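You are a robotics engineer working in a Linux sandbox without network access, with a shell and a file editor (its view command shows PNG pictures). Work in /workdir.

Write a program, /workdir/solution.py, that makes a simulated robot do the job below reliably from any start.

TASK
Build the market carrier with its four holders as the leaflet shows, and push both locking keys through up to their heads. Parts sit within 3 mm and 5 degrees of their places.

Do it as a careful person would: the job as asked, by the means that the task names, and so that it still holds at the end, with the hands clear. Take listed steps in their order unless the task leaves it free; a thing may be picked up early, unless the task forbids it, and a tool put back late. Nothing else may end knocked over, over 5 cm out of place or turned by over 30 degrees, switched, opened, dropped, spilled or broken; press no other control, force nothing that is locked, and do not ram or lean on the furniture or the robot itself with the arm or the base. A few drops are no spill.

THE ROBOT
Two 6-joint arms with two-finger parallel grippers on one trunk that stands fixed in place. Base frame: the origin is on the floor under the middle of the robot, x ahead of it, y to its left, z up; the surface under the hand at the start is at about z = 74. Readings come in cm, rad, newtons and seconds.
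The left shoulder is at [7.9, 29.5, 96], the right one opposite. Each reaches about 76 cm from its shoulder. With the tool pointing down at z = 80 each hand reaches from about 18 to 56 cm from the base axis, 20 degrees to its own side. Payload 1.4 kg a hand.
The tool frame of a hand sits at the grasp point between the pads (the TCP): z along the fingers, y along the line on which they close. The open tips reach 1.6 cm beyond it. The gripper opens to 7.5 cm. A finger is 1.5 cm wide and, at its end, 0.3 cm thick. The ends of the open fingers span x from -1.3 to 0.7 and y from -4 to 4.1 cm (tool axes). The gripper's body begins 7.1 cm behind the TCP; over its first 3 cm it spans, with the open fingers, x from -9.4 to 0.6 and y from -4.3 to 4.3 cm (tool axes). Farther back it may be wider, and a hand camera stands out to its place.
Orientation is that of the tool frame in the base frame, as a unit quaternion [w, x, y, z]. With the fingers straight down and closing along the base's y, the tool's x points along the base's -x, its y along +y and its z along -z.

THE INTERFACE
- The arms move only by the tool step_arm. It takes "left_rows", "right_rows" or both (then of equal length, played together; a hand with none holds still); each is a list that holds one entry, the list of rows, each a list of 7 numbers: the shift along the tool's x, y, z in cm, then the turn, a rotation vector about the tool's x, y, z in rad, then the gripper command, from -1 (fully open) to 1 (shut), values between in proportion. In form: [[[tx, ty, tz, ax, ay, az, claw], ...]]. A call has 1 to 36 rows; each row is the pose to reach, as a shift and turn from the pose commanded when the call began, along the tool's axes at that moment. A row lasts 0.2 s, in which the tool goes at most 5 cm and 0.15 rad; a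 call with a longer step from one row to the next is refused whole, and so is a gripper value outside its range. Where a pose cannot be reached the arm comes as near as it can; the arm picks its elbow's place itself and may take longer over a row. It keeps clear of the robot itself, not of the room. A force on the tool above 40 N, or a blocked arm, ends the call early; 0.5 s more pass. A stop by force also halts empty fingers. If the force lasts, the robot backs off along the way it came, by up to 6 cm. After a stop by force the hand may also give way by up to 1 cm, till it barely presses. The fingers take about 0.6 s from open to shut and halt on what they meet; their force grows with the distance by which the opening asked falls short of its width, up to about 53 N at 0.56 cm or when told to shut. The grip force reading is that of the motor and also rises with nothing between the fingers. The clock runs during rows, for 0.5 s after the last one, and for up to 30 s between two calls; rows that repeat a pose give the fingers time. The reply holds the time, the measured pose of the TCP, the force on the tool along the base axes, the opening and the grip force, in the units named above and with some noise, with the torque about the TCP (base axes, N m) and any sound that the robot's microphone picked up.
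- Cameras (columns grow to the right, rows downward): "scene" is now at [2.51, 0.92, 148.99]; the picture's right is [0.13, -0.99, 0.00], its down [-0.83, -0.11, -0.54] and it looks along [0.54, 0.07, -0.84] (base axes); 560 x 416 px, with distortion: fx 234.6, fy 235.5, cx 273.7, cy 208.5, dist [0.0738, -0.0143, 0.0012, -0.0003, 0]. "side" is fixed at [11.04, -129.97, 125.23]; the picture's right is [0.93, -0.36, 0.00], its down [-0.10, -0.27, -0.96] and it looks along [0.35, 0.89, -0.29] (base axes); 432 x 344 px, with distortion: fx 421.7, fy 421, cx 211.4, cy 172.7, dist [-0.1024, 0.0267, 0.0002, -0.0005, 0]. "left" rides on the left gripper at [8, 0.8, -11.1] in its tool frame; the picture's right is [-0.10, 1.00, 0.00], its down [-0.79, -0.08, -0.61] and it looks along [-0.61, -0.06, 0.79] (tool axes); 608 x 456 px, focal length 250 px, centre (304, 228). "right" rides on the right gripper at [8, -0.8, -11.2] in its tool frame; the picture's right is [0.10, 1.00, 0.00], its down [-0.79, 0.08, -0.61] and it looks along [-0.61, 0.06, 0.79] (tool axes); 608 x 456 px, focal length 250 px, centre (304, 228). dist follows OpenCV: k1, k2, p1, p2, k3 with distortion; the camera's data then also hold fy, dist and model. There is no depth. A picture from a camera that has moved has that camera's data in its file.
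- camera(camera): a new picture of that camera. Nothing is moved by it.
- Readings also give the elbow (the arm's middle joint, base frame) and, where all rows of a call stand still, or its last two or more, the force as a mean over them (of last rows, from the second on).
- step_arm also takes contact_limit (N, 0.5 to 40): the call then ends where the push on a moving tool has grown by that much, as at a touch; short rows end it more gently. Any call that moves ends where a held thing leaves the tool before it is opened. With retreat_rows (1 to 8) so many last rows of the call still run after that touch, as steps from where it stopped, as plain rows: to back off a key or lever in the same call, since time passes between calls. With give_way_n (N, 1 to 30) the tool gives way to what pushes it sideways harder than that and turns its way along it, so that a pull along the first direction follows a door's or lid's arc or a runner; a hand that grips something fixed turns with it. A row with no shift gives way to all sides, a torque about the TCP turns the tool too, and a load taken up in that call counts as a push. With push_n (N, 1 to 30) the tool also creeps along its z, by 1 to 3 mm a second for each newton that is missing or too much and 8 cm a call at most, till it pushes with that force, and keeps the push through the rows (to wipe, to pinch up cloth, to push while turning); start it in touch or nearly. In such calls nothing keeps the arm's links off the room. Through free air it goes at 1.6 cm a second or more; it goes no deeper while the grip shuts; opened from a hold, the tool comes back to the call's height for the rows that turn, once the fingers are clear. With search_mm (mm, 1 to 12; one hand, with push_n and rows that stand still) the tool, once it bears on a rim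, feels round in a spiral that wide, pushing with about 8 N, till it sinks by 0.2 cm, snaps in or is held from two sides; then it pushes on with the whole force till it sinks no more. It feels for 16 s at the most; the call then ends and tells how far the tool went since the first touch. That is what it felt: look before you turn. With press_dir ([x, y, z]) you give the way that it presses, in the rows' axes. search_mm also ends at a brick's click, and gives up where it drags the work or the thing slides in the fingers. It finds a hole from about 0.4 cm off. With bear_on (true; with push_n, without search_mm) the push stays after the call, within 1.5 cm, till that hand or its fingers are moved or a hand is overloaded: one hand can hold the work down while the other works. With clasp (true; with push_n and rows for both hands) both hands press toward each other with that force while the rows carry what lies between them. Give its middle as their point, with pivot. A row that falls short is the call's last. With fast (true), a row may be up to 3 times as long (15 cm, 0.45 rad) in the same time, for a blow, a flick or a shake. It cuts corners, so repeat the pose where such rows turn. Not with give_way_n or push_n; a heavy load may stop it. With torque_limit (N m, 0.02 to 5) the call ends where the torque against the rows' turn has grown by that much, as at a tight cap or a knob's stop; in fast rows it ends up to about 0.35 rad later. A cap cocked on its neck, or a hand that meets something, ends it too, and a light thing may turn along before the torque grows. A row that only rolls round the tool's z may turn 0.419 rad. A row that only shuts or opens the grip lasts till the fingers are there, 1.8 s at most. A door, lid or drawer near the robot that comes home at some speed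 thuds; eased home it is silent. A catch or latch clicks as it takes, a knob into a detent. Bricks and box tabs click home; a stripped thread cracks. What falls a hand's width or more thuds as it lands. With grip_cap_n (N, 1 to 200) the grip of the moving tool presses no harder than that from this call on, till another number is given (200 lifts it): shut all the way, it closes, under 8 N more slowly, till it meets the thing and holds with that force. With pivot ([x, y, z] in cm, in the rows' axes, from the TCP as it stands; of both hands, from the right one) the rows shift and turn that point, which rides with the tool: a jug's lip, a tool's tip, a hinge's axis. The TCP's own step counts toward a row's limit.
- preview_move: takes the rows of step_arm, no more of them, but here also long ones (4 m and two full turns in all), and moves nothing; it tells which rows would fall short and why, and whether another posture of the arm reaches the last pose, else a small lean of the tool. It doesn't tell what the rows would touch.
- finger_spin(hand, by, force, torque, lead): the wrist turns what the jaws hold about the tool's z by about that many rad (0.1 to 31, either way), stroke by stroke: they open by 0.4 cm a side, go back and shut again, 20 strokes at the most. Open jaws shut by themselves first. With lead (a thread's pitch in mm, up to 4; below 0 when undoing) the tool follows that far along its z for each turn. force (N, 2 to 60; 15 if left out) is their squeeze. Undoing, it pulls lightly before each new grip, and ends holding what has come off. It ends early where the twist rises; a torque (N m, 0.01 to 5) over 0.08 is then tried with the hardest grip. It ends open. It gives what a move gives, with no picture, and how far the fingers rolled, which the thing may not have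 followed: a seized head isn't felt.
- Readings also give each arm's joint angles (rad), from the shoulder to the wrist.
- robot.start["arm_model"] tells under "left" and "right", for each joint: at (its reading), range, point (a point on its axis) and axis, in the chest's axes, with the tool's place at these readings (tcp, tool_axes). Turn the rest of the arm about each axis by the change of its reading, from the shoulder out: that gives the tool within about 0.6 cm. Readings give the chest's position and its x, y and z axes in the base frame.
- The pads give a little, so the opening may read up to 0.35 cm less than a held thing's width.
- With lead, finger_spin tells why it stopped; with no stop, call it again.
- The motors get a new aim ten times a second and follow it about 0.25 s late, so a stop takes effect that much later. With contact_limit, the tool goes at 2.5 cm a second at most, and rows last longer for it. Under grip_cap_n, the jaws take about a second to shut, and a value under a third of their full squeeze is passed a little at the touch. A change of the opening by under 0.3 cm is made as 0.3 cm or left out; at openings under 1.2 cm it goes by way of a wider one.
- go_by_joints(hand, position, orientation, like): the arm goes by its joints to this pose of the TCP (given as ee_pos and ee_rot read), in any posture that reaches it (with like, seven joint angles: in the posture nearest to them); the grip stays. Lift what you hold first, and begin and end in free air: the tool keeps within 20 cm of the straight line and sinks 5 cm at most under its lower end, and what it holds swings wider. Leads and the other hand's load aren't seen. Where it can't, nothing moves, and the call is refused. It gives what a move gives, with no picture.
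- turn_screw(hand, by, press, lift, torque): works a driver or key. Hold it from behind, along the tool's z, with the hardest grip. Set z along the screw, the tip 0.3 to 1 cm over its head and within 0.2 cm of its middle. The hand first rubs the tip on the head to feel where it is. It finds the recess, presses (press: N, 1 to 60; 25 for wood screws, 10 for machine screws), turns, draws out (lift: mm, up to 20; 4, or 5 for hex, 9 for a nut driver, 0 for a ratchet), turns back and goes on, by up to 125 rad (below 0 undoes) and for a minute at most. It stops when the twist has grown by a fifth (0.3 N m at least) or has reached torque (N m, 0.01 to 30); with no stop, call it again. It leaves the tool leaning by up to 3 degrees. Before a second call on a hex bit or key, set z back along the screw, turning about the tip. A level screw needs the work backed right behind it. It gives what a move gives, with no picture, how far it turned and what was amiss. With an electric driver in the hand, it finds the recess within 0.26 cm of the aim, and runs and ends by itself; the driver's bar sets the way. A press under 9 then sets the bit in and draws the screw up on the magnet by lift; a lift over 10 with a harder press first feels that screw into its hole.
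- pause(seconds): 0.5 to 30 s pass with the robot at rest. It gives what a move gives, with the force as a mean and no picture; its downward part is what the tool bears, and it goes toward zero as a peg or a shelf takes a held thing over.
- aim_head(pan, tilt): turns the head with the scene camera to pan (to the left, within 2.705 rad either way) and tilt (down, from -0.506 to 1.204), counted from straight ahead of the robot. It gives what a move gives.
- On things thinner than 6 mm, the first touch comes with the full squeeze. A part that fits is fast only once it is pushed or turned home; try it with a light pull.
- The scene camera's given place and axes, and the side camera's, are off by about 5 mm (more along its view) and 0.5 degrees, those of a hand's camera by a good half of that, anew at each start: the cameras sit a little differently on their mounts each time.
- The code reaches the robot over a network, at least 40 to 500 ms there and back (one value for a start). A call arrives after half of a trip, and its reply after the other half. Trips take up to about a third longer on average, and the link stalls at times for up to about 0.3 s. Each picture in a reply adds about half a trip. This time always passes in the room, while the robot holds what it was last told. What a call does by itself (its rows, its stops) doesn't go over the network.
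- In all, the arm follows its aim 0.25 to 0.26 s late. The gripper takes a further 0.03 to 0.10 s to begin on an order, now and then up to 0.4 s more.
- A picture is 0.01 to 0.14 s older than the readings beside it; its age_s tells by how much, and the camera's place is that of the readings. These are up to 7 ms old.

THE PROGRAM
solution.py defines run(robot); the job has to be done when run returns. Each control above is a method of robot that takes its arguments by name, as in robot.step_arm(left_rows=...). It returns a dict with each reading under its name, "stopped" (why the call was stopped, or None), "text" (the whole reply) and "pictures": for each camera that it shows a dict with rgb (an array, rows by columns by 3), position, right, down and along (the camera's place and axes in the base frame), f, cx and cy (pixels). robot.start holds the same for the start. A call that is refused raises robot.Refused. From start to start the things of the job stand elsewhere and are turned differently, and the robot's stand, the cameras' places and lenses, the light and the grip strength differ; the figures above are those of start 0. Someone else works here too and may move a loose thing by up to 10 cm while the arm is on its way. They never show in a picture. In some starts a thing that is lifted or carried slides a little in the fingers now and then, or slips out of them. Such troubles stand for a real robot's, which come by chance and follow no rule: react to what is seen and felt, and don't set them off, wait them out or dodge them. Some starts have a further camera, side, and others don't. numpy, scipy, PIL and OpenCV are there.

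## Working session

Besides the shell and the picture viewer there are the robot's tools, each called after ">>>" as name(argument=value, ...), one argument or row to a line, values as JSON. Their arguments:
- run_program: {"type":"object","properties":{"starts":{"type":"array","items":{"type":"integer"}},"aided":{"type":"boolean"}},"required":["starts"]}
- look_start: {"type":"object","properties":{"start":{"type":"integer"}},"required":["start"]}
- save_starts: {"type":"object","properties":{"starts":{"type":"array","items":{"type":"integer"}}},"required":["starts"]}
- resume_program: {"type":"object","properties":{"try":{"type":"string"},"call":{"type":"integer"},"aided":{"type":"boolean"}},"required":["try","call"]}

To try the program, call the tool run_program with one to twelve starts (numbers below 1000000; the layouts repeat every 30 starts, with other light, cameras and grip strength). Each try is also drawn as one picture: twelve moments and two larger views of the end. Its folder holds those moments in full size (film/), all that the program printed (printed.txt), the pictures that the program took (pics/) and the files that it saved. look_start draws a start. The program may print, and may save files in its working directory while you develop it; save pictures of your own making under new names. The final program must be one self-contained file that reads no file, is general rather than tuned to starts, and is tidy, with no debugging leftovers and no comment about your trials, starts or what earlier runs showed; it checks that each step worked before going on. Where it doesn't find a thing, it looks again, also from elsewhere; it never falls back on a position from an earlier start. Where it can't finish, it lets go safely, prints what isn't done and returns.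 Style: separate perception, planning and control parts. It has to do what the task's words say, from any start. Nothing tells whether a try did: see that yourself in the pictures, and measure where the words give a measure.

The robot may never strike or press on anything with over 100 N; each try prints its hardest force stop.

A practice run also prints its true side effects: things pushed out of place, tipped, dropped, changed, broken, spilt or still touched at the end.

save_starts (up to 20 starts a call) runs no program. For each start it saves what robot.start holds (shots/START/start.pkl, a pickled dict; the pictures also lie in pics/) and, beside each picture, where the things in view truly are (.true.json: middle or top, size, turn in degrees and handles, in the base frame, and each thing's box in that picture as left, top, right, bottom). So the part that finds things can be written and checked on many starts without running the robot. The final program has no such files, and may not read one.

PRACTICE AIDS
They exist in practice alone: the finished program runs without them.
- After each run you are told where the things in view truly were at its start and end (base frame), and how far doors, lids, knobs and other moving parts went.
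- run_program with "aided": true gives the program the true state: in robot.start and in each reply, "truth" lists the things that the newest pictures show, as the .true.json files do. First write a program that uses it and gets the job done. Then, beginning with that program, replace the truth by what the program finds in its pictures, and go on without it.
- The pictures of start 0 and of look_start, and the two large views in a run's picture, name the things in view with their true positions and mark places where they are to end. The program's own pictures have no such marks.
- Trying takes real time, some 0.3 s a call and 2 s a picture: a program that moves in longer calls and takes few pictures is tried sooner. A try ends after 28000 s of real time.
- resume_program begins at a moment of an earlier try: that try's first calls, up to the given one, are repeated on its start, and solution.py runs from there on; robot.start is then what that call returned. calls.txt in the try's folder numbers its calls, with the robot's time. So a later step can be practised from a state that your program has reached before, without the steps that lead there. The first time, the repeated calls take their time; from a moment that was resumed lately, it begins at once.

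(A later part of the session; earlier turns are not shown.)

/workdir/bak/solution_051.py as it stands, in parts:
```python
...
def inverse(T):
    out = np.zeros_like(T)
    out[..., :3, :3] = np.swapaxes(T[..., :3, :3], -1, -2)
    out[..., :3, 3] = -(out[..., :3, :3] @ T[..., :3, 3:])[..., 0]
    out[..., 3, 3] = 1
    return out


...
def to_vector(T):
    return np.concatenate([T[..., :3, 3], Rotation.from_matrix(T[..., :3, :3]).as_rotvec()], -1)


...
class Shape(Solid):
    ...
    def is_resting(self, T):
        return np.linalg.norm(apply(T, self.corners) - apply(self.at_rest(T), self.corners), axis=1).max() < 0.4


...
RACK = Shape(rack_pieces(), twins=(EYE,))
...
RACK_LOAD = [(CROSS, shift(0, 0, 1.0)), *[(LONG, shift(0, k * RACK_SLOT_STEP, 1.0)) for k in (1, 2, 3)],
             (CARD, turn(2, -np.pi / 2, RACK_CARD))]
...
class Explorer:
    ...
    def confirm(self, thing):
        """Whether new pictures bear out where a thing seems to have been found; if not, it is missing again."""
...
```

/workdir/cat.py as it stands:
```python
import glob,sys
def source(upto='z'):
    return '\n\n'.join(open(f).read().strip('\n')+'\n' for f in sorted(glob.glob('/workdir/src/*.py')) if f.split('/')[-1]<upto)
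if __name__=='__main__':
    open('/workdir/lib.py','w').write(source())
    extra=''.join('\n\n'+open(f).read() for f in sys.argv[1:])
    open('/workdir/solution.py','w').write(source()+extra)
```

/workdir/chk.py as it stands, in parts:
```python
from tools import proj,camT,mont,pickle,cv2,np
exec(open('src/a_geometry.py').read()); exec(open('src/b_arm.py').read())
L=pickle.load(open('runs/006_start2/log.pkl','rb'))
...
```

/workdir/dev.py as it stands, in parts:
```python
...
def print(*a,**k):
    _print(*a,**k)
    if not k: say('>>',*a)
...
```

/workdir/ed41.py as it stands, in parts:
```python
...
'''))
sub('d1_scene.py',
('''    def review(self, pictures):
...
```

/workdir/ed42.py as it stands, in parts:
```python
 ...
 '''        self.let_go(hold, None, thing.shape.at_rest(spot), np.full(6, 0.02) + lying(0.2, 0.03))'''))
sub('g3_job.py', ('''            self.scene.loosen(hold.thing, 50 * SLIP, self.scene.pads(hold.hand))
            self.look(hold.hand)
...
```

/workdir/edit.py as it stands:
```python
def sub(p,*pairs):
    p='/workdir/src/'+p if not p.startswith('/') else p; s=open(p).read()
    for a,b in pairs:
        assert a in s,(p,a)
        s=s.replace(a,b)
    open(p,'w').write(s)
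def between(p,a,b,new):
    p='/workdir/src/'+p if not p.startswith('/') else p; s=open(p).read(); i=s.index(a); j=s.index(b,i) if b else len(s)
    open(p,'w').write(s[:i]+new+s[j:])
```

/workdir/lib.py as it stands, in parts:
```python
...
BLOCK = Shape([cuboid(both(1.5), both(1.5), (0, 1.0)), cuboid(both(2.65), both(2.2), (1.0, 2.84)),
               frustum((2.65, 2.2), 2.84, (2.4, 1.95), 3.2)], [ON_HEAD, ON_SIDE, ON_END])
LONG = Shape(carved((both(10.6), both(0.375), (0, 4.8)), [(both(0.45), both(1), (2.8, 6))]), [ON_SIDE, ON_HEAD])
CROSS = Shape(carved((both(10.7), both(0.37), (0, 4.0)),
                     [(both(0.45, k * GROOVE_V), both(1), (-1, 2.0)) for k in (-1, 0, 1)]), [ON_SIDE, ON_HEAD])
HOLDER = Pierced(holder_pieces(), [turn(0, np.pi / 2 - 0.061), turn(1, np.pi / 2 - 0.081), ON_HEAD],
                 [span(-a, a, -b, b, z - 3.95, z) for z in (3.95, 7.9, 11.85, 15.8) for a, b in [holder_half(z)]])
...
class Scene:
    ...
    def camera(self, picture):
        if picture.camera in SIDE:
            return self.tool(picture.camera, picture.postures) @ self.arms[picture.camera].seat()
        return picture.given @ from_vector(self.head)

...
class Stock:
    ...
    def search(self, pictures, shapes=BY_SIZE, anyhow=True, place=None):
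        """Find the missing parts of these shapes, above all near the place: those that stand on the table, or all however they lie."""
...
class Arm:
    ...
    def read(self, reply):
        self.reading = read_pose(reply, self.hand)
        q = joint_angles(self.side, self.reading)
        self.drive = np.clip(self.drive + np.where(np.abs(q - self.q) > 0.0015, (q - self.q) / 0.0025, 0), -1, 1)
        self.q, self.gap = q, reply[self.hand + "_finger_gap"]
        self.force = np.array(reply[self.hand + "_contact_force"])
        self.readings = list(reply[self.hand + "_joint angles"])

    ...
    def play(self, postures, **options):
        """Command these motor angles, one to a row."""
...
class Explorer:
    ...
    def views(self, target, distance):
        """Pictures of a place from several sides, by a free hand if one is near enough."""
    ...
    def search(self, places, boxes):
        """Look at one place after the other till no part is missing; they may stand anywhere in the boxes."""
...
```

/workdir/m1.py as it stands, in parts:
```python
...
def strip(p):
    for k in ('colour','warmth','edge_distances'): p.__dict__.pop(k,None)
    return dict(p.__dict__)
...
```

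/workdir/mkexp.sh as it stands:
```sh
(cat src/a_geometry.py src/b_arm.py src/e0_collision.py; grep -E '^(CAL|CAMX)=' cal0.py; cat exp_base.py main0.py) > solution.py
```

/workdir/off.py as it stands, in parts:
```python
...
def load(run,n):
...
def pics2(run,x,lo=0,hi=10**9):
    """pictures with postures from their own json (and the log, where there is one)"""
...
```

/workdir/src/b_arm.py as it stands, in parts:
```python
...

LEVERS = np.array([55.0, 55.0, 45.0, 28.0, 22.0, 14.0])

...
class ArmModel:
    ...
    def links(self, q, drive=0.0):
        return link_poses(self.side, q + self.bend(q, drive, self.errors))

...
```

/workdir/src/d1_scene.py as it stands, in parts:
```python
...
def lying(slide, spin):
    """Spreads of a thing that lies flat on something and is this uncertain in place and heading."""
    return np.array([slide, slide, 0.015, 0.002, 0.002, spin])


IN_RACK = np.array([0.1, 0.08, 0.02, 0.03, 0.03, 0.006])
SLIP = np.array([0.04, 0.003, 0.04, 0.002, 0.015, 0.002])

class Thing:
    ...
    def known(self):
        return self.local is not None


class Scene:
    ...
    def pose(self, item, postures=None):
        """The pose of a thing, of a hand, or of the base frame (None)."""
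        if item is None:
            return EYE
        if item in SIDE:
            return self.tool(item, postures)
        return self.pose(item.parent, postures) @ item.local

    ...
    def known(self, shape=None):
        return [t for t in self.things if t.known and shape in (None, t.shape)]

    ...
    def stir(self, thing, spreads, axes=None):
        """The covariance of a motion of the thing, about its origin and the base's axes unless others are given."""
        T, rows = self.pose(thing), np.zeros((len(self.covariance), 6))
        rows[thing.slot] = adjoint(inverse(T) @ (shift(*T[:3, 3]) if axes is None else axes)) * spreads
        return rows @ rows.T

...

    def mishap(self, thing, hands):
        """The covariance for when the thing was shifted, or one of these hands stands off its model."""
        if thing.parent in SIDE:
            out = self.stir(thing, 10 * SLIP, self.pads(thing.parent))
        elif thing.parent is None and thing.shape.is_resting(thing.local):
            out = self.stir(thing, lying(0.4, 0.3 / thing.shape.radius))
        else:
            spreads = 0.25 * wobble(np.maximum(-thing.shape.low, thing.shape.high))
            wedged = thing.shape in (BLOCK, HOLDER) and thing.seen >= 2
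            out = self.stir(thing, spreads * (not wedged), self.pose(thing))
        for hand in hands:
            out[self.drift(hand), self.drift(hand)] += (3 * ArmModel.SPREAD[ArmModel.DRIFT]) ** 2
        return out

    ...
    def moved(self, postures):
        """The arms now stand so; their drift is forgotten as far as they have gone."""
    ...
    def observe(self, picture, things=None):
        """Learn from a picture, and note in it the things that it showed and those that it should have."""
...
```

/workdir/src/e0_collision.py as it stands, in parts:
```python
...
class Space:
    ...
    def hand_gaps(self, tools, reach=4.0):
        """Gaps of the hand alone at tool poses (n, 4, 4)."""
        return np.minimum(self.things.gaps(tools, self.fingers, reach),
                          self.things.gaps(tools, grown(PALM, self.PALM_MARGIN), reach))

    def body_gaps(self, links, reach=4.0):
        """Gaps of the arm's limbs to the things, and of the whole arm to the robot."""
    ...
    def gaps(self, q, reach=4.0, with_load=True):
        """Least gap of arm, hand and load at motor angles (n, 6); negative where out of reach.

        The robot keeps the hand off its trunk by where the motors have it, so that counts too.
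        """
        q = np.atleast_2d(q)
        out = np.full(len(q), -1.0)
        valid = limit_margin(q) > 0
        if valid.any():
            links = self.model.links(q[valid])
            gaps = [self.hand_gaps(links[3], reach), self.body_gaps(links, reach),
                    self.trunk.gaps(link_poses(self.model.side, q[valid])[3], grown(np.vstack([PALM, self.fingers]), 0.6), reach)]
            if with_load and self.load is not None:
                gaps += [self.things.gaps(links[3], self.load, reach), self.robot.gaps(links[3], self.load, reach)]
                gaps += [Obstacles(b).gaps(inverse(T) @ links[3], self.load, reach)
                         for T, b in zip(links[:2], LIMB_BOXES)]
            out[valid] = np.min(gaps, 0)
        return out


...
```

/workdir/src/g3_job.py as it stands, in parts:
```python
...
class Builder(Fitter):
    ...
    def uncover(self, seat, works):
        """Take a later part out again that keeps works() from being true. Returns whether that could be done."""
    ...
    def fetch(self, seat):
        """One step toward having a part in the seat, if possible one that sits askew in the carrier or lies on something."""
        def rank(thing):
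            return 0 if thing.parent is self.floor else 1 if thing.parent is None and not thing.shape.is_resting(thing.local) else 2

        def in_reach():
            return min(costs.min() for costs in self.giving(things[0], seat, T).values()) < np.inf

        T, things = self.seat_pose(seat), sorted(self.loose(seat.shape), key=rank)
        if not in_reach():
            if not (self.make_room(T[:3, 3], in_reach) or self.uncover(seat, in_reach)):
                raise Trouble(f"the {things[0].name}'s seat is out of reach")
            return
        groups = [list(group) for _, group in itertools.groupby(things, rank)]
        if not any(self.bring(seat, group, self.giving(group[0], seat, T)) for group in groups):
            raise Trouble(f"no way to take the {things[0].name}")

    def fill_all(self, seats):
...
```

```bash
cd /workdir; sed -n 126,143p runs/052_start178/trace.txt | cut -c1-160; sed -n 462,476p src/e2_planner.py; cat src/e1b_seats.py | sed -n 1,128p
```

```text
    o86l 99/107 fl 356/425 #222 [0.0 -0.0 0.1|0.1 -0.0 -0.1]  
    o87r 38/55 fl 226/267 #223 [0.0 -0.0 0.1|0.1 -0.1 -0.1]  
  DONE seat block tries 1 short 0.00 [40.2, 7.2, 76.4] 91.0 0 [74.8, 78.0]
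REACH #223 t401 long divider [ 37.  -19.2  79.3] right c5.24 w0.8 [-7.   0.   3.7] z [ 0.5 -0.  -0.9]
    o88s 19/22 fl 86/106 #226
    o89r 67/72 fl 184/244 #228
    o90s 19/22 fl 87/106 #229
    o91r 60/77 fl 212/263 #231
    o92s - fl 85/105 #232
    at [1.0 0.6 -0.1|-1.2 -0.1 -0.1]
    o93r 34/45 fl 221/292 #237
    held [0.0 0.1 0.2|-0.2 -0.6 1.1] gap 0.67
  INSERT [ 0.  -9.4  1. ] z [-0.   0.5 -0.9]
    o94r 29/46 fl 215/261 !upr #240 [-27.5 -64.1 102.9|-14.3 2.8 -7.0]  
    o95s 18/24 fl 86/105 #241 [-27.7 -64.1 102.5|-14.3 3.0 -7.0]  
    o96r 35/45 fl 127/157 #243 [-2.6 1.7 45.5|0.0 0.2 -0.1]  
    o97s 24/29 fl 81/105 #244 [-3.1 1.7 45.3|-0.0 0.5 -0.1]  
>> Mishap: the long divider's seat is out of reach

    def ranked_ways(self, hold, seat, T):
        """The ways into the seat at T that are in reach, the roomiest first."""
        space, rated = self.space(hold.hand, hold.width, [hold.thing], PARKED), []
        for way in seat.ways():
            q = space.model.solve(T @ np.array([stop.pose for stop in way]) @ inverse(hold.thing.local))
            room, margin = space.gaps(q, 1.0, False).min(), limit_margin(q).min()
            if margin > 0.04 and room > -0.5:
                rated.append((min(room, 5 * margin), way))
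        if not rated:
            raise Trouble(f"the {hold.thing.name}'s seat is out of reach")
        return [way for _, way in sorted(rated, key=lambda item: -item[0])]

    def lookouts(self, hold, T, others):
        """Postures from which the free hand sees the held thing at T well and from another side, the best first.
# ======================================================================================
# Planning: the leaflet's steps, and each part's way into its seat
# ======================================================================================

HOME_SLACK = 0.22
SQUEEZE_WIDTH = 3.35


@dataclasses.dataclass
class Stop:
    """A pose on a part's way into its seat, the force with which it bears there, and its point that does.

    Where a slack is given, the part is looked at and may be no farther short of the pose than that.
    """

    pose: np.ndarray
    force: tuple = (0, 0, 0)
    point: tuple = (0, 0, 0)
    slack: float = 0.0


def sampled(stops, step=0.2):
    """Poses, forces and points a row apart along the stops."""
    poses, forces, points = [], [], []
    for a, b in zip(stops, stops[1:]):
        distance, angle = separation(a.pose, b.pose)
        count = int(max(distance / step, 15 * angle / step, np.linalg.norm(np.subtract(b.force, a.force)) / 1.2)) + 1
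        poses += list(blend(a.pose, b.pose, np.arange(1, count + 1) / count))
        forces += list(np.linspace(a.force, b.force, count + 1)[1:])
        points += list(np.linspace(a.point, b.point, count + 1)[1:])
    return np.array(poses), np.array(forces), np.array(points)


class Seat:
    """A part's place in the floor's frame. Its ways in are given in the frame of that place.

    The part engages over the depth. From the approach it goes to the first stop of a way, where it is
    lined up by sight, and then along the way to its last pose. A turn counts there like a shift at the lever's end.
    A seat on other parts, its bearers, sways with them. Thing is the part in it, and short how far from home.
    """

    HOVER, inward, last = 0.4, -UP, EYE

    def __init__(self, shape, place, depth, approach, lever=3.0, bearers=()):
        self.shape, self.place, self.depth, self.lever, self.bearers = shape, place, depth, lever, bearers
        self.approach = shift(*approach)
        self.mouth = shift(*-self.inward * (depth + self.HOVER))
        self.thing, self.short, self.touch_ups = None, 0.0, 0

    def ways(self):
        return [[Stop(self.mouth), Stop(EYE), Stop(EYE, 4 * self.inward, slack=HOME_SLACK)]]


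class Tenons(Seat):
    """The bar's seat. It goes down only once both tenons have entered."""

    def ways(self):
        return [[Stop(self.mouth), Stop(shift(z=self.depth - 1.1), self.inward, slack=0.6), Stop(EYE),
                 Stop(EYE, 4 * self.inward, slack=0.45)]]


class Keyhole(Seat):
    """A key's seat. The uprights yield to a push, so this way only starts the key in its hole."""

    inward, last = X_AXIS, shift(-1.2, 0, 0.03)

    def ways(self):
        tip = (self.depth, 0, 0.4)
        return [[Stop(shift(z=0.12) @ self.mouth, point=tip), Stop(shift(-2.3, 0, 0.08), point=tip),
                 Stop(self.last, (2, 0, -0.5), tip, slack=1.48)]]


class Socket(Seat):
    """A close fit with sharp edges, for a peg of these half sizes.

    The peg dips one corner into the hole, slides till that corner meets the walls, and is set upright.
    Where the walls yield, it slides on by their give.
    """

    def __init__(self, shape, place, depth, approach, half, tilts, insets, pushes, corners=CORNERS, give=(0.1, 0.1), **others):
        super().__init__(shape, place, depth, approach, **others)
        self.half, self.tilts, self.insets = np.array(half), np.radians(tilts), np.array(insets)
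        self.pushes, self.corners, self.give = np.array(pushes), np.array(corners), np.array(give)

    def way(self, signs):
        corner = np.r_[self.half * signs, 0]
        low = self.depth - ((2 * self.half - self.insets) * np.sin(self.tilts)).min() - 0.15

        def stop(share, aside, height, push, down, slack=0.0):
            about_y, about_x = share * self.tilts * signs
            lean = shift(*corner + (*aside * signs, height)) @ turn(1, about_y) @ turn(0, -about_x) @ shift(*-corner)
            return Stop(lean, (*push * self.pushes * signs, -down), share * corner, slack)

        return [stop(1, -self.insets, self.depth + self.HOVER, 0, 0), stop(1, -self.insets, low, 0, 0),
                stop(1, -self.insets, low, 0, 2), stop(1, self.give, low - 0.1, 1, 2),
                stop(0.5, self.give, low / 2 - 0.1, 1, 2), stop(0, self.give, 0, 0.7, 3), stop(0, 0, 0, 0, 5, HOME_SLACK)]

    def ways(self):
        return [self.way(signs) for signs in self.corners]


BAR_LEVEL = 19.58
BAR_TOP = BAR_LEVEL + 1.6
CARRIER_BULK = [span(-10.5, 10.5, -9.1, 9.1, 0, 17.6), span(-14.3, 14.3, -2.3, 2.3, 0, 23.3), *FLOOR.boxes]

# Spreads by which the parts of the handle may have swayed after a touch.
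SWAY = {UPRIGHT: np.array([0.01, 0.01, 0.01, 0.006, 0.027, 0.004]), BAR: np.array([0.55, 0.12, 0.03, 0.006, 0.003, 0.006]),
        KEY: np.array([0.55, 0.12, 0.03, 0.006, 0.006, 0.01]), CARD: np.array([0.55, 0.06, 0.03, 0.05, 0.003, 0.006])}


def leaflet_seats(far):
    """The seats in the leaflet's order; far is the side of the floor's y that lies away from the robot."""
    quarters = [(i, j * far) for j in (1, -1) for i in (-1, 1)]
    ends = [EYE, HALF_TURN]
    blocks = [Socket(BLOCK, shift(i * SEAT_U, j * SEAT_V, 0.8), 1.0, (0, 0, 3), (1.5, 1.5), (6, 6), (0.4, 0.4), (2, 2))
              for i, j in quarters]
    dividers = [Socket(LONG, shift(0, k * far * GROOVE_V, 1.0), 0.8, (0, 0, 4.5), (10.6, 0.375), (3.5, 12), (0.4, 0.33),
                       (3, 1.5), lever=8) for k in (1, 0, -1)]
    cross = Seat(CROSS, turn(2, np.pi / 2, (0, 0, FLOOR_TOP)), 4.0, (0, 0, 6), lever=8)
    holders = [Seat(HOLDER, shift(i * SEAT_U, j * SEAT_V, FLOOR_TOP), 2.2, (i * 0.7, j * 0.7, 6)) for i, j in quarters]
    uprights = [Socket(UPRIGHT, end @ shift(MORTISE_U, 0, 0.58), 1.22, (1.8, 0, 3), (0.7, 1.5), (8, 5), (0.4, 0.4), (2, 2),
                       [(1, -1), (1, 1)]) for end in ends]
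    bar = Tenons(BAR, shift(z=BAR_LEVEL), 3.7, (0, 0, 6), lever=10, bearers=uprights)
    keys = [Keyhole(KEY, end @ shift(MORTISE_U - 0.7, 0, BAR_TOP + 0.03), 2.85, (-4.5, 0, 2), bearers=[upright])
            for end, upright in zip(ends, uprights)]
    card = Socket(CARD, ends[int(far < 0)] @ shift(z=BAR_TOP - 1), 1.0, (0, 0, 3), (3.0, 0.1), (10, 20),
                  (0.35, 0.17), (1.2, 1.2), give=(1.0, 0.8), bearers=[bar])
    return [*blocks, *dividers, cross, *holders, *uprights, bar, *keys, card]
```

```bash
cd /workdir; ls runs/052_start174/film | tail -8; cat > solution.py <<'EOF'
def run(robot):
    s=robot.start
    for k,v in s.items():
        if k not in('pictures','truth','text'): print(k,v)
    import cv2
    for cam in ('left','side'):
        try: robot.camera(camera=cam)
        except robot.Refused as e: print(e)
    raise SystemExit
EOF
```

```text
04_667s.png
05_729s.png
06_785s.png
07_844s.png
08_905s.png
09_954s.png
10_979s.png
11_1025s.png
```

>>> resume_program(
  try="052_start174",
  call=605,
  aided=true,
)

```text
start 174: the program ran to its end; ended at 1026 s after 2 calls; force stops 0; side effects: none; picture: runs/053_start174/film.png
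truly, at the start (base frame, cm): carrier floor middle [56.4, -1.5, 74.9], turned -94.0 degrees; long divider middle [55.3, -23.9, 77.4], turned 3.0 degrees; long divider middle [55.5, -28.1, 77.4], turned 3.0 degrees; long divider middle [55.8, -32.3, 77.4], turned 3.0 degrees; cross divider middle [56.0, -36.5, 77.0], turned 3.0 degrees; carrier upright middle [32.3, -36.0, 85.3], turned 91.0 degrees; locking key middle [34.3, -27.1, 74.9], turned -27.0 degrees; carrier upright middle [49.7, -20.3, 85.3], turned -120.0 degrees; locking key middle [33.0, -4.8, 74.9], turned -35.0 degrees; handle bar middle [40.1, -4.1, 74.8], turned -91.0 degrees; stall card middle [40.8, -31.0, 77.9], turned -87.0 degrees; seat block middle [42.8, 18.2, 75.6], turned -95.0 degrees; market holder middle [51.9, 33.2, 81.9], turned -11.0 degrees; seat block middle [38.0, 42.2, 75.6], turned 45.0 degrees; market holder middle [52.2, 19.3, 81.9], turned -1.0 degrees; seat block middle [42.1, 28.2, 75.6], turned -72.0 degrees
truly, at the end (base frame, cm): carrier floor middle [48.7, -2.7, 74.9], turned -93.0 degrees; long divider middle [39.3, -2.1, 77.4], turned 87.0 degrees; long divider middle [58.1, -3.1, 77.4], turned 87.0 degrees; long divider middle [48.7, -2.6, 77.4], turned 87.0 degrees; cross divider middle [48.7, -2.7, 77.8], turned -3.0 degrees; carrier upright middle [32.3, -36.0, 85.3], turned 91.0 degrees; locking key middle [34.3, -27.1, 74.9], turned -27.0 degrees; carrier upright middle [49.7, -20.3, 85.3], turned -120.0 degrees; locking key middle [33.0, -4.8, 74.9], turned -35.0 degrees; handle bar middle [45.2, -49.4, 74.8], turned -176.0 degrees; stall card middle [40.8, -31.0, 77.9], turned -87.0 degrees; seat block middle [53.4, -8.5, 76.4], turned -94.0 degrees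; market holder middle [53.3, -8.4, 83.7], turned -4.0 degrees; seat block middle [43.4, -8.0, 76.4], turned -94.0 degrees; market holder middle [53.9, 2.8, 83.7], turned -3.0 degrees; market holder middle [43.3, -8.0, 83.7], turned -4.0 degrees
stopped None
t 1025.4
left_ee_pos [13.88, 16.3, 145.22]
left_ee_rot [0.825, 0.323, 0.332, -0.324]
left_contact_force [0.3, 0.8, 3.7]
left_moment [0.02, 0.06, 0.06]
left_finger_gap 6.1
left_grip_force 0.1
left_joint angles [0.417, -0.901, 0.0, 1.682, 0.038, 0.993, 0.073]
left_elbow [-11.1, 37.62, 112.41]
left hand out of reach, approached as far as the arm can row 22 (row 22: the arm can't take that pose from this posture; short by 1.0 cm and 0.017 rad)
right_ee_pos [35.21, -30.0, 116.13]
right_ee_rot [0.539, 0.004, 0.842, 0.0]
right_contact_force [0.4, 1.5, -4.8]
right_moment [-0.01, -0.08, 0.05]
right_finger_gap 0.0
right_grip_force 45.8
right_joint angles [0.002, -0.593, 0.0, 1.894, 0.703, 1.576, 0.007]
right_elbow [-6.82, -29.99, 117.9]
left joints allow a turn about the tool's z of [0.0, 0.0]
chest position [0.01, -0.01, 96.01]
chest axes [[1.0, 0.0, 0.0], [0.0, 1.0, 0.0], [0.0, 0.0, 1.0]]
head pan, tilt [0.0, 0.949]
arm_model {'left': {'at': [0.4756, 0.16301, 0.0, 1.48161, 1.49121, 1.57778, 0.4674], 'range': [[-2.58309, 3.01942], [-1.53589, 2.05949], [0.0, 0.0], [0.03491, 3.05433], [-1.53589, 1.53589], [0.03491, 3.10669], [-2.05949, 2.05949]], 'point': [[6.0, 30.0, -4.09], [7.78, 29.08, 0.0], [7.78, 29.08, 0.0], [11.59, 27.12, 26.05], [33.7, 15.73, 30.22], [37.25, 13.9, 22.85], [33.77, 15.72, 19.29]], 'axis': [[0.0, 0.0, -1.0], [0.4579, 0.889, 0.0], [0.0, 0.0, 0.0], [0.4579, 0.889, 0.0], [0.4579, 0.889, 0.0], [0.889, -0.4579, 0.0056], [-0.0082, -0.0036, 1.0]], 'slides': [False, False, False, False, False, False, False], 'tcp':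 [29.48, 15.81, 6.16], 'tool_axes': [[-0.9999, 0.0083, -0.0081], [0.0083, 1.0, 0.0037], [0.0082, 0.0036, -1.0]]}, 'right': {'at': [-0.55309, 0.09931, 0.0, 1.72212, 1.32226, 1.5619, -0.54489], 'range': [[-2.58309, 3.01942], [-1.53589, 2.05949], [0.0, 0.0], [0.03491, 3.05433], [-1.53589, 1.53589], [0.03491, 3.10669], [-2.05949, 2.05949]], 'point': [[6.0, -30.0, -4.09], [7.7, -31.05, 0.0], [7.7, -31.05, 0.0], [9.93, -32.42, 26.27], [31.39, -45.67, 26.01], [34.74, -47.74, 18.6], [31.39, -45.64, 15.08]], 'axis': [[0.0, 0.0, 1.0], [0.5253, 0.8509, 0.0], [0.0, 0.0, 0.0], [0.5253, 0.8509, 0.0], [0.5253, 0.8509, 0.0], [-0.8509, 0.5253, 0.002], [0.0029, 0.0087, -1.0]], 'slides': [False, False, False, False, False, False, False], 'tcp': [27.03, -45.49, 1.97], 'tool_axes': [[-1.0, 0.0082, -0.0029], [0.0082, 0.9999, 0.0087], [0.0029, 0.0087, -1.0]]}}
```

```bash
cd /workdir; cp bak/solution_051.py solution.py; cat > ed43.py <<'EOF'
from edit import sub
sub('b_arm.py', ('''LEVERS = np.array(''', '''def off_axis(q):
    """How far the wrist stands out from the first joint's axis, on which a tool pose doesn't tell the joint angles."""
    upper, fore, wrist = np.moveaxis(np.cumsum(q[..., 1:4], -1), -1, 0)
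    return 2 + 26.4 * np.sin(upper) + 24.5 * np.sin(fore) - 6 * np.cos(fore) + 7.4 * np.sin(wrist)


LEVERS = np.array('''))
sub('e0_collision.py', ('''            gaps = [self.hand_gaps(links[3], reach), self.body_gaps(links, reach),
''', '''            gaps = [self.hand_gaps(links[3], reach), self.body_gaps(links, reach), off_axis(q[valid]) - 7,
'''))
sub('d1_scene.py', ('''        elif thing.parent is None and thing.shape.is_resting(thing.local):
            out = self.stir(thing, lying(0.4, 0.3 / thing.shape.radius))
''', '''        elif thing.parent is None and thing.shape.is_resting(thing.local):
            out = self.stir(thing, lying(0.4, 0.3 / thing.shape.radius))
        elif thing.parent is not None and thing.parent.shape is RACK:
            out = self.stir(thing, RACK_PLAY, self.pose(thing))
'''), ('''SLIP = np.array([0.04,''', '''RACK_PLAY = np.array([0.08, 0.03, 0.01, 0.04, 0.002, 0.002])
SLIP = np.array([0.04,'''))
sub('g3_job.py', ('''for group in groups):
            raise Trouble''', '''for group in groups):
            self.confirm(things[0])
            raise Trouble'''))
EOF
python3 ed43.py && python3 lint.py; cat > q50.py <<'EOF'
from off import *
import glob,sys
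# replay: rack parts carried through from the first snapshot, everything else from each snapshot
for run in sys.argv[1:]:
    ns=[int(f[-8:-4]) for f in sorted(glob.glob('runs/%s/s0*.pkl'%run))]; print(run); keep=None; miss=fit=0
    for a,b in zip(ns,ns[1:]):
        x=load(run,a); sc=x.scene
        if sc.things[2].parent is not x.stock.rack: break
        for t in sc.things: t.seen=5
        if keep:
            for i,(l,c) in keep.items():
                t=sc.things[i]
                if t.parent is x.stock.rack: t.local=l; sc.covariance[t.slot]=sc.covariance[:,t.slot]=0; sc.covariance[t.slot,t.slot]=c
        nxt=pickle.load(open('runs/%s/s%04d.pkl'%(run,b),'rb'))['things']; ps=pics2(run,x,a+1,b)
        for k,p in enumerate(ps):
            if k==5:
                for i in range(2,7):
                    t=sc.things[i]
                    if t.parent is x.stock.rack and nxt[i][0]!=1: print('  taken',t.name,to_vector(inverse(RACK_LOAD[i-2][1])@t.local),[('%d/%d'%(q.fits[t].hits,q.fits[t].count) if t in q.fits else 'MISS' if t in q.misses else '-') for q in ps[:5]]); t.local=t.parent=None
            sc.moved(p.postures); sc.observe(p)
            miss+=sum(t.parent is x.stock.rack for t in p.misses); fit+=sum(t.parent is x.stock.rack for t in p.fits)
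        keep={i:(t.local,sc.covariance[t.slot,t.slot].copy()) for i,t in enumerate(sc.things) if t.parent is x.stock.rack}
    print('  misses',miss,'fits',fit)
EOF
(python3 q50.py 052_start181 049_start130 049_start137 > /tmp/a.txt &  python3 q50.py 049_start139 050_start158 050_start155 > /tmp/b.txt; wait); cat /tmp/a.txt /tmp/b.txt
```

```text
undefined set() set() unused set() long lines 0
052_start181
  taken long divider [ 0.04 -0.09  0.01 -0.02 -0.   -0.  ] ['14/19', '67/77', '-', '70/88', '-']
  taken long divider [ 0.05  0.03  0.01  0.01 -0.   -0.  ] ['21/26', '84/93', '20/26', '81/95', '-']
  taken long divider [ 0.06 -0.06 -0.   -0.01 -0.    0.  ] ['20/28', '56/64', '21/28', '66/89', '14/17']
  misses 0 fits 351
049_start130
  misses 0 fits 347
049_start137
  taken long divider [ 0.04  0.02 -0.    0.   -0.    0.  ] ['26/28', '81/89', '26/28', '44/67', '14/17']
  taken long divider [ 0.04 -0.04  0.02 -0.01  0.    0.  ] ['25/28', '78/91', '26/28', '88/111', '15/16']
  taken long divider [ 0.03  0.02  0.01  0.   -0.    0.  ] ['23/28', '58/63', '23/28', '70/87', '17/20']
  taken cross divider [-0.02  0.07 -0.01  0.01  0.   -0.  ] ['21/33', '53/67', '21/33', '59/72', '20/30']
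  misses 9 fits 364
049_start139
  taken long divider [ 0.03 -0.06  0.01 -0.01 -0.    0.  ] ['19/22', '78/87', '19/22', '54/69', '-']
  taken long divider [ 0.02 -0.03  0.02 -0.01 -0.    0.  ] ['21/25', '59/67', '21/25', '88/111', '-']
  taken long divider [ 0.02 -0.04  0.02 -0.01 -0.    0.  ] ['28/30', '62/71', '28/30', '96/119', '12/13']
  taken cross divider [ 0.03 -0.14  0.03 -0.04 -0.   -0.  ] ['24/30', '59/63', '24/30', '58/77', '10/13']
  misses 0 fits 352
050_start158
  taken long divider [ 0.05 -0.   -0.01 -0.01 -0.    0.  ] ['22/24', '60/69', '21/24', '66/78', '-']
  taken long divider [ 0.03  0.03  0.02  0.   -0.    0.  ] ['22/26', '66/72', '22/26', '104/126', '-']
  taken long divider [ 0.03 -0.    0.01 -0.   -0.    0.  ] ['23/27', '60/69', '24/27', '90/107', '14/17']
  taken cross divider [ 0.03  0.07  0.06  0.14 -0.    0.  ] ['26/33', '86/92', '29/34', '82/100', '17/22']
  misses 0 fits 301
050_start155
  taken long divider [ 0.03 -0.14  0.01 -0.03 -0.    0.  ] ['23/27', '66/73', '-', '33/49', '-']
  taken long divider [ 0.03  0.06  0.    0.01 -0.    0.  ] ['32/37', '61/72', '32/37', '82/107', '-']
  taken long divider [ 0.03  0.03 -0.    0.01 -0.    0.  ] ['35/38', '70/80', '35/38', '78/97', '17/18']
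  taken cross divider [ 0.04 -0.05  0.01 -0.02  0.   -0.  ] ['31/38', '65/72', '34/38', '73/90', '19/23']
  misses 0 fits 404
```

```bash
cd /workdir; cat > q51.py <<'EOF'
import glob,re,collections
n=0;C=collections.Counter()
for f in sorted(glob.glob('runs/0[345]*/trace.txt')):
    L=open(f).read().split('\n')
    if not any('SURVEY' in l for l in L): continue
    n+=1; cur=None; out=[]
    for l in L:
        if l.startswith('REACH'): cur=re.search(r't\d+ ([a-z ]+) \[',l).group(1); ph='lift'
        elif l.strip().startswith('held'): ph='carry'
        elif l.strip().startswith('try'): ph='fit'
        elif l.strip().startswith('!') and ('left the' in l or 'slip' in l or 'leave' in l): out.append(cur.split()[-1]+':'+ph); C[cur,ph]+=1
    if out: print(f.split('/')[1],' '.join(out),'FAIL' if any('Not finished' in l for l in L) else '')
print(n,C)
EOF
python3 q51.py; grep -h "  ! " runs/052_start172/trace.txt | cut -c1-200
```

```text
032_start30 block:carry FAIL
032_start31 bar:carry divider:lift FAIL
034_start44 holder:carry 
034_start63 block:lift 
034_start69 holder:lift 
036_start44 upright:carry upright:carry 
036_start45 block:carry 
036_start60 bar:carry bar:carry bar:lift 
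036_start61 divider:carry 
044_start118 block:carry divider:lift 
044_start126 divider:lift bar:carry 
047_start127 block:carry FAIL
047_start135 upright:lift FAIL
049_start130 holder:carry FAIL
049_start140 bar:carry 
050_start148 block:carry holder:carry 
050_start150 divider:carry 
050_start155 block:carry 
052_start172 block:lift divider:lift key:carry 
052_start175 bar:lift bar:carry 
052_start176 bar:lift 
052_start179 bar:lift 
99 Counter({('seat block', 'carry'): 6, ('handle bar', 'carry'): 6, ('long divider', 'lift'): 4, ('handle bar', 'lift'): 4, ('holder', 'carry'): 3, ('seat block', 'lift'): 2, ('upright', 'carry'): 2, ('long divider', 'carry'): 2, ('holder', 'lift'): 1, ('upright', 'lift'): 1, ('locking key', 'carry'): 1})
    ! 187 stopped in row 7 (left hand): the held thing left the tool; the commanded pose is now the measured one {'stopped in row 7 (left hand)': 'the held thing left the tool; the commanded pose is n
    ! 380 stopped in row 7 (right hand): the held thing left the tool; the commanded pose is now the measured one {'stopped in row 7 (right hand)': 'the held thing left the tool; the commanded pose is
    ! 886 stopped in row 7 (right hand): the held thing left the tool; the commanded pose is now the measured one {'stopped in row 7 (right hand)': 'the held thing left the tool; the commanded pose is
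```

```bash
cd /workdir; cat > ed44.py <<'EOF'
from edit import sub
sub('d1_scene.py', ('''            wedged = thing.shape in (BLOCK, HOLDER) and thing.seen >= 2
            out = self.stir(thing, spreads * (not wedged), self.pose(thing))
''', '''            out = self.stir(thing, spreads * (not self.wedged(thing)), self.pose(thing))
'''), ('''    def mishap(self, thing, hands):''', '''    def wedged(self, thing):
        """Whether a part has been seen where its shape, or the holders round it, leave it no play."""
        packed = thing.parent is not None and sum(t.parent is thing.parent for t in self.known(HOLDER)) == 4
        return thing.seen >= 2 and (thing.shape in (BLOCK, HOLDER) or (packed and thing.shape in (LONG, CROSS)))

    def mishap(self, thing, hands):'''))
sub('g3_job.py', ('''self.uncover(seat, in_reach)):
''', '''self.uncover(seat, in_reach)):
                self.views(T[:3, 3], 34)
'''))
EOF
python3 ed44.py && python3 lint.py && python3 cat.py dev.py && cp -r src bak/src_054
```

```text
undefined set() set() unused set() long lines 0
```

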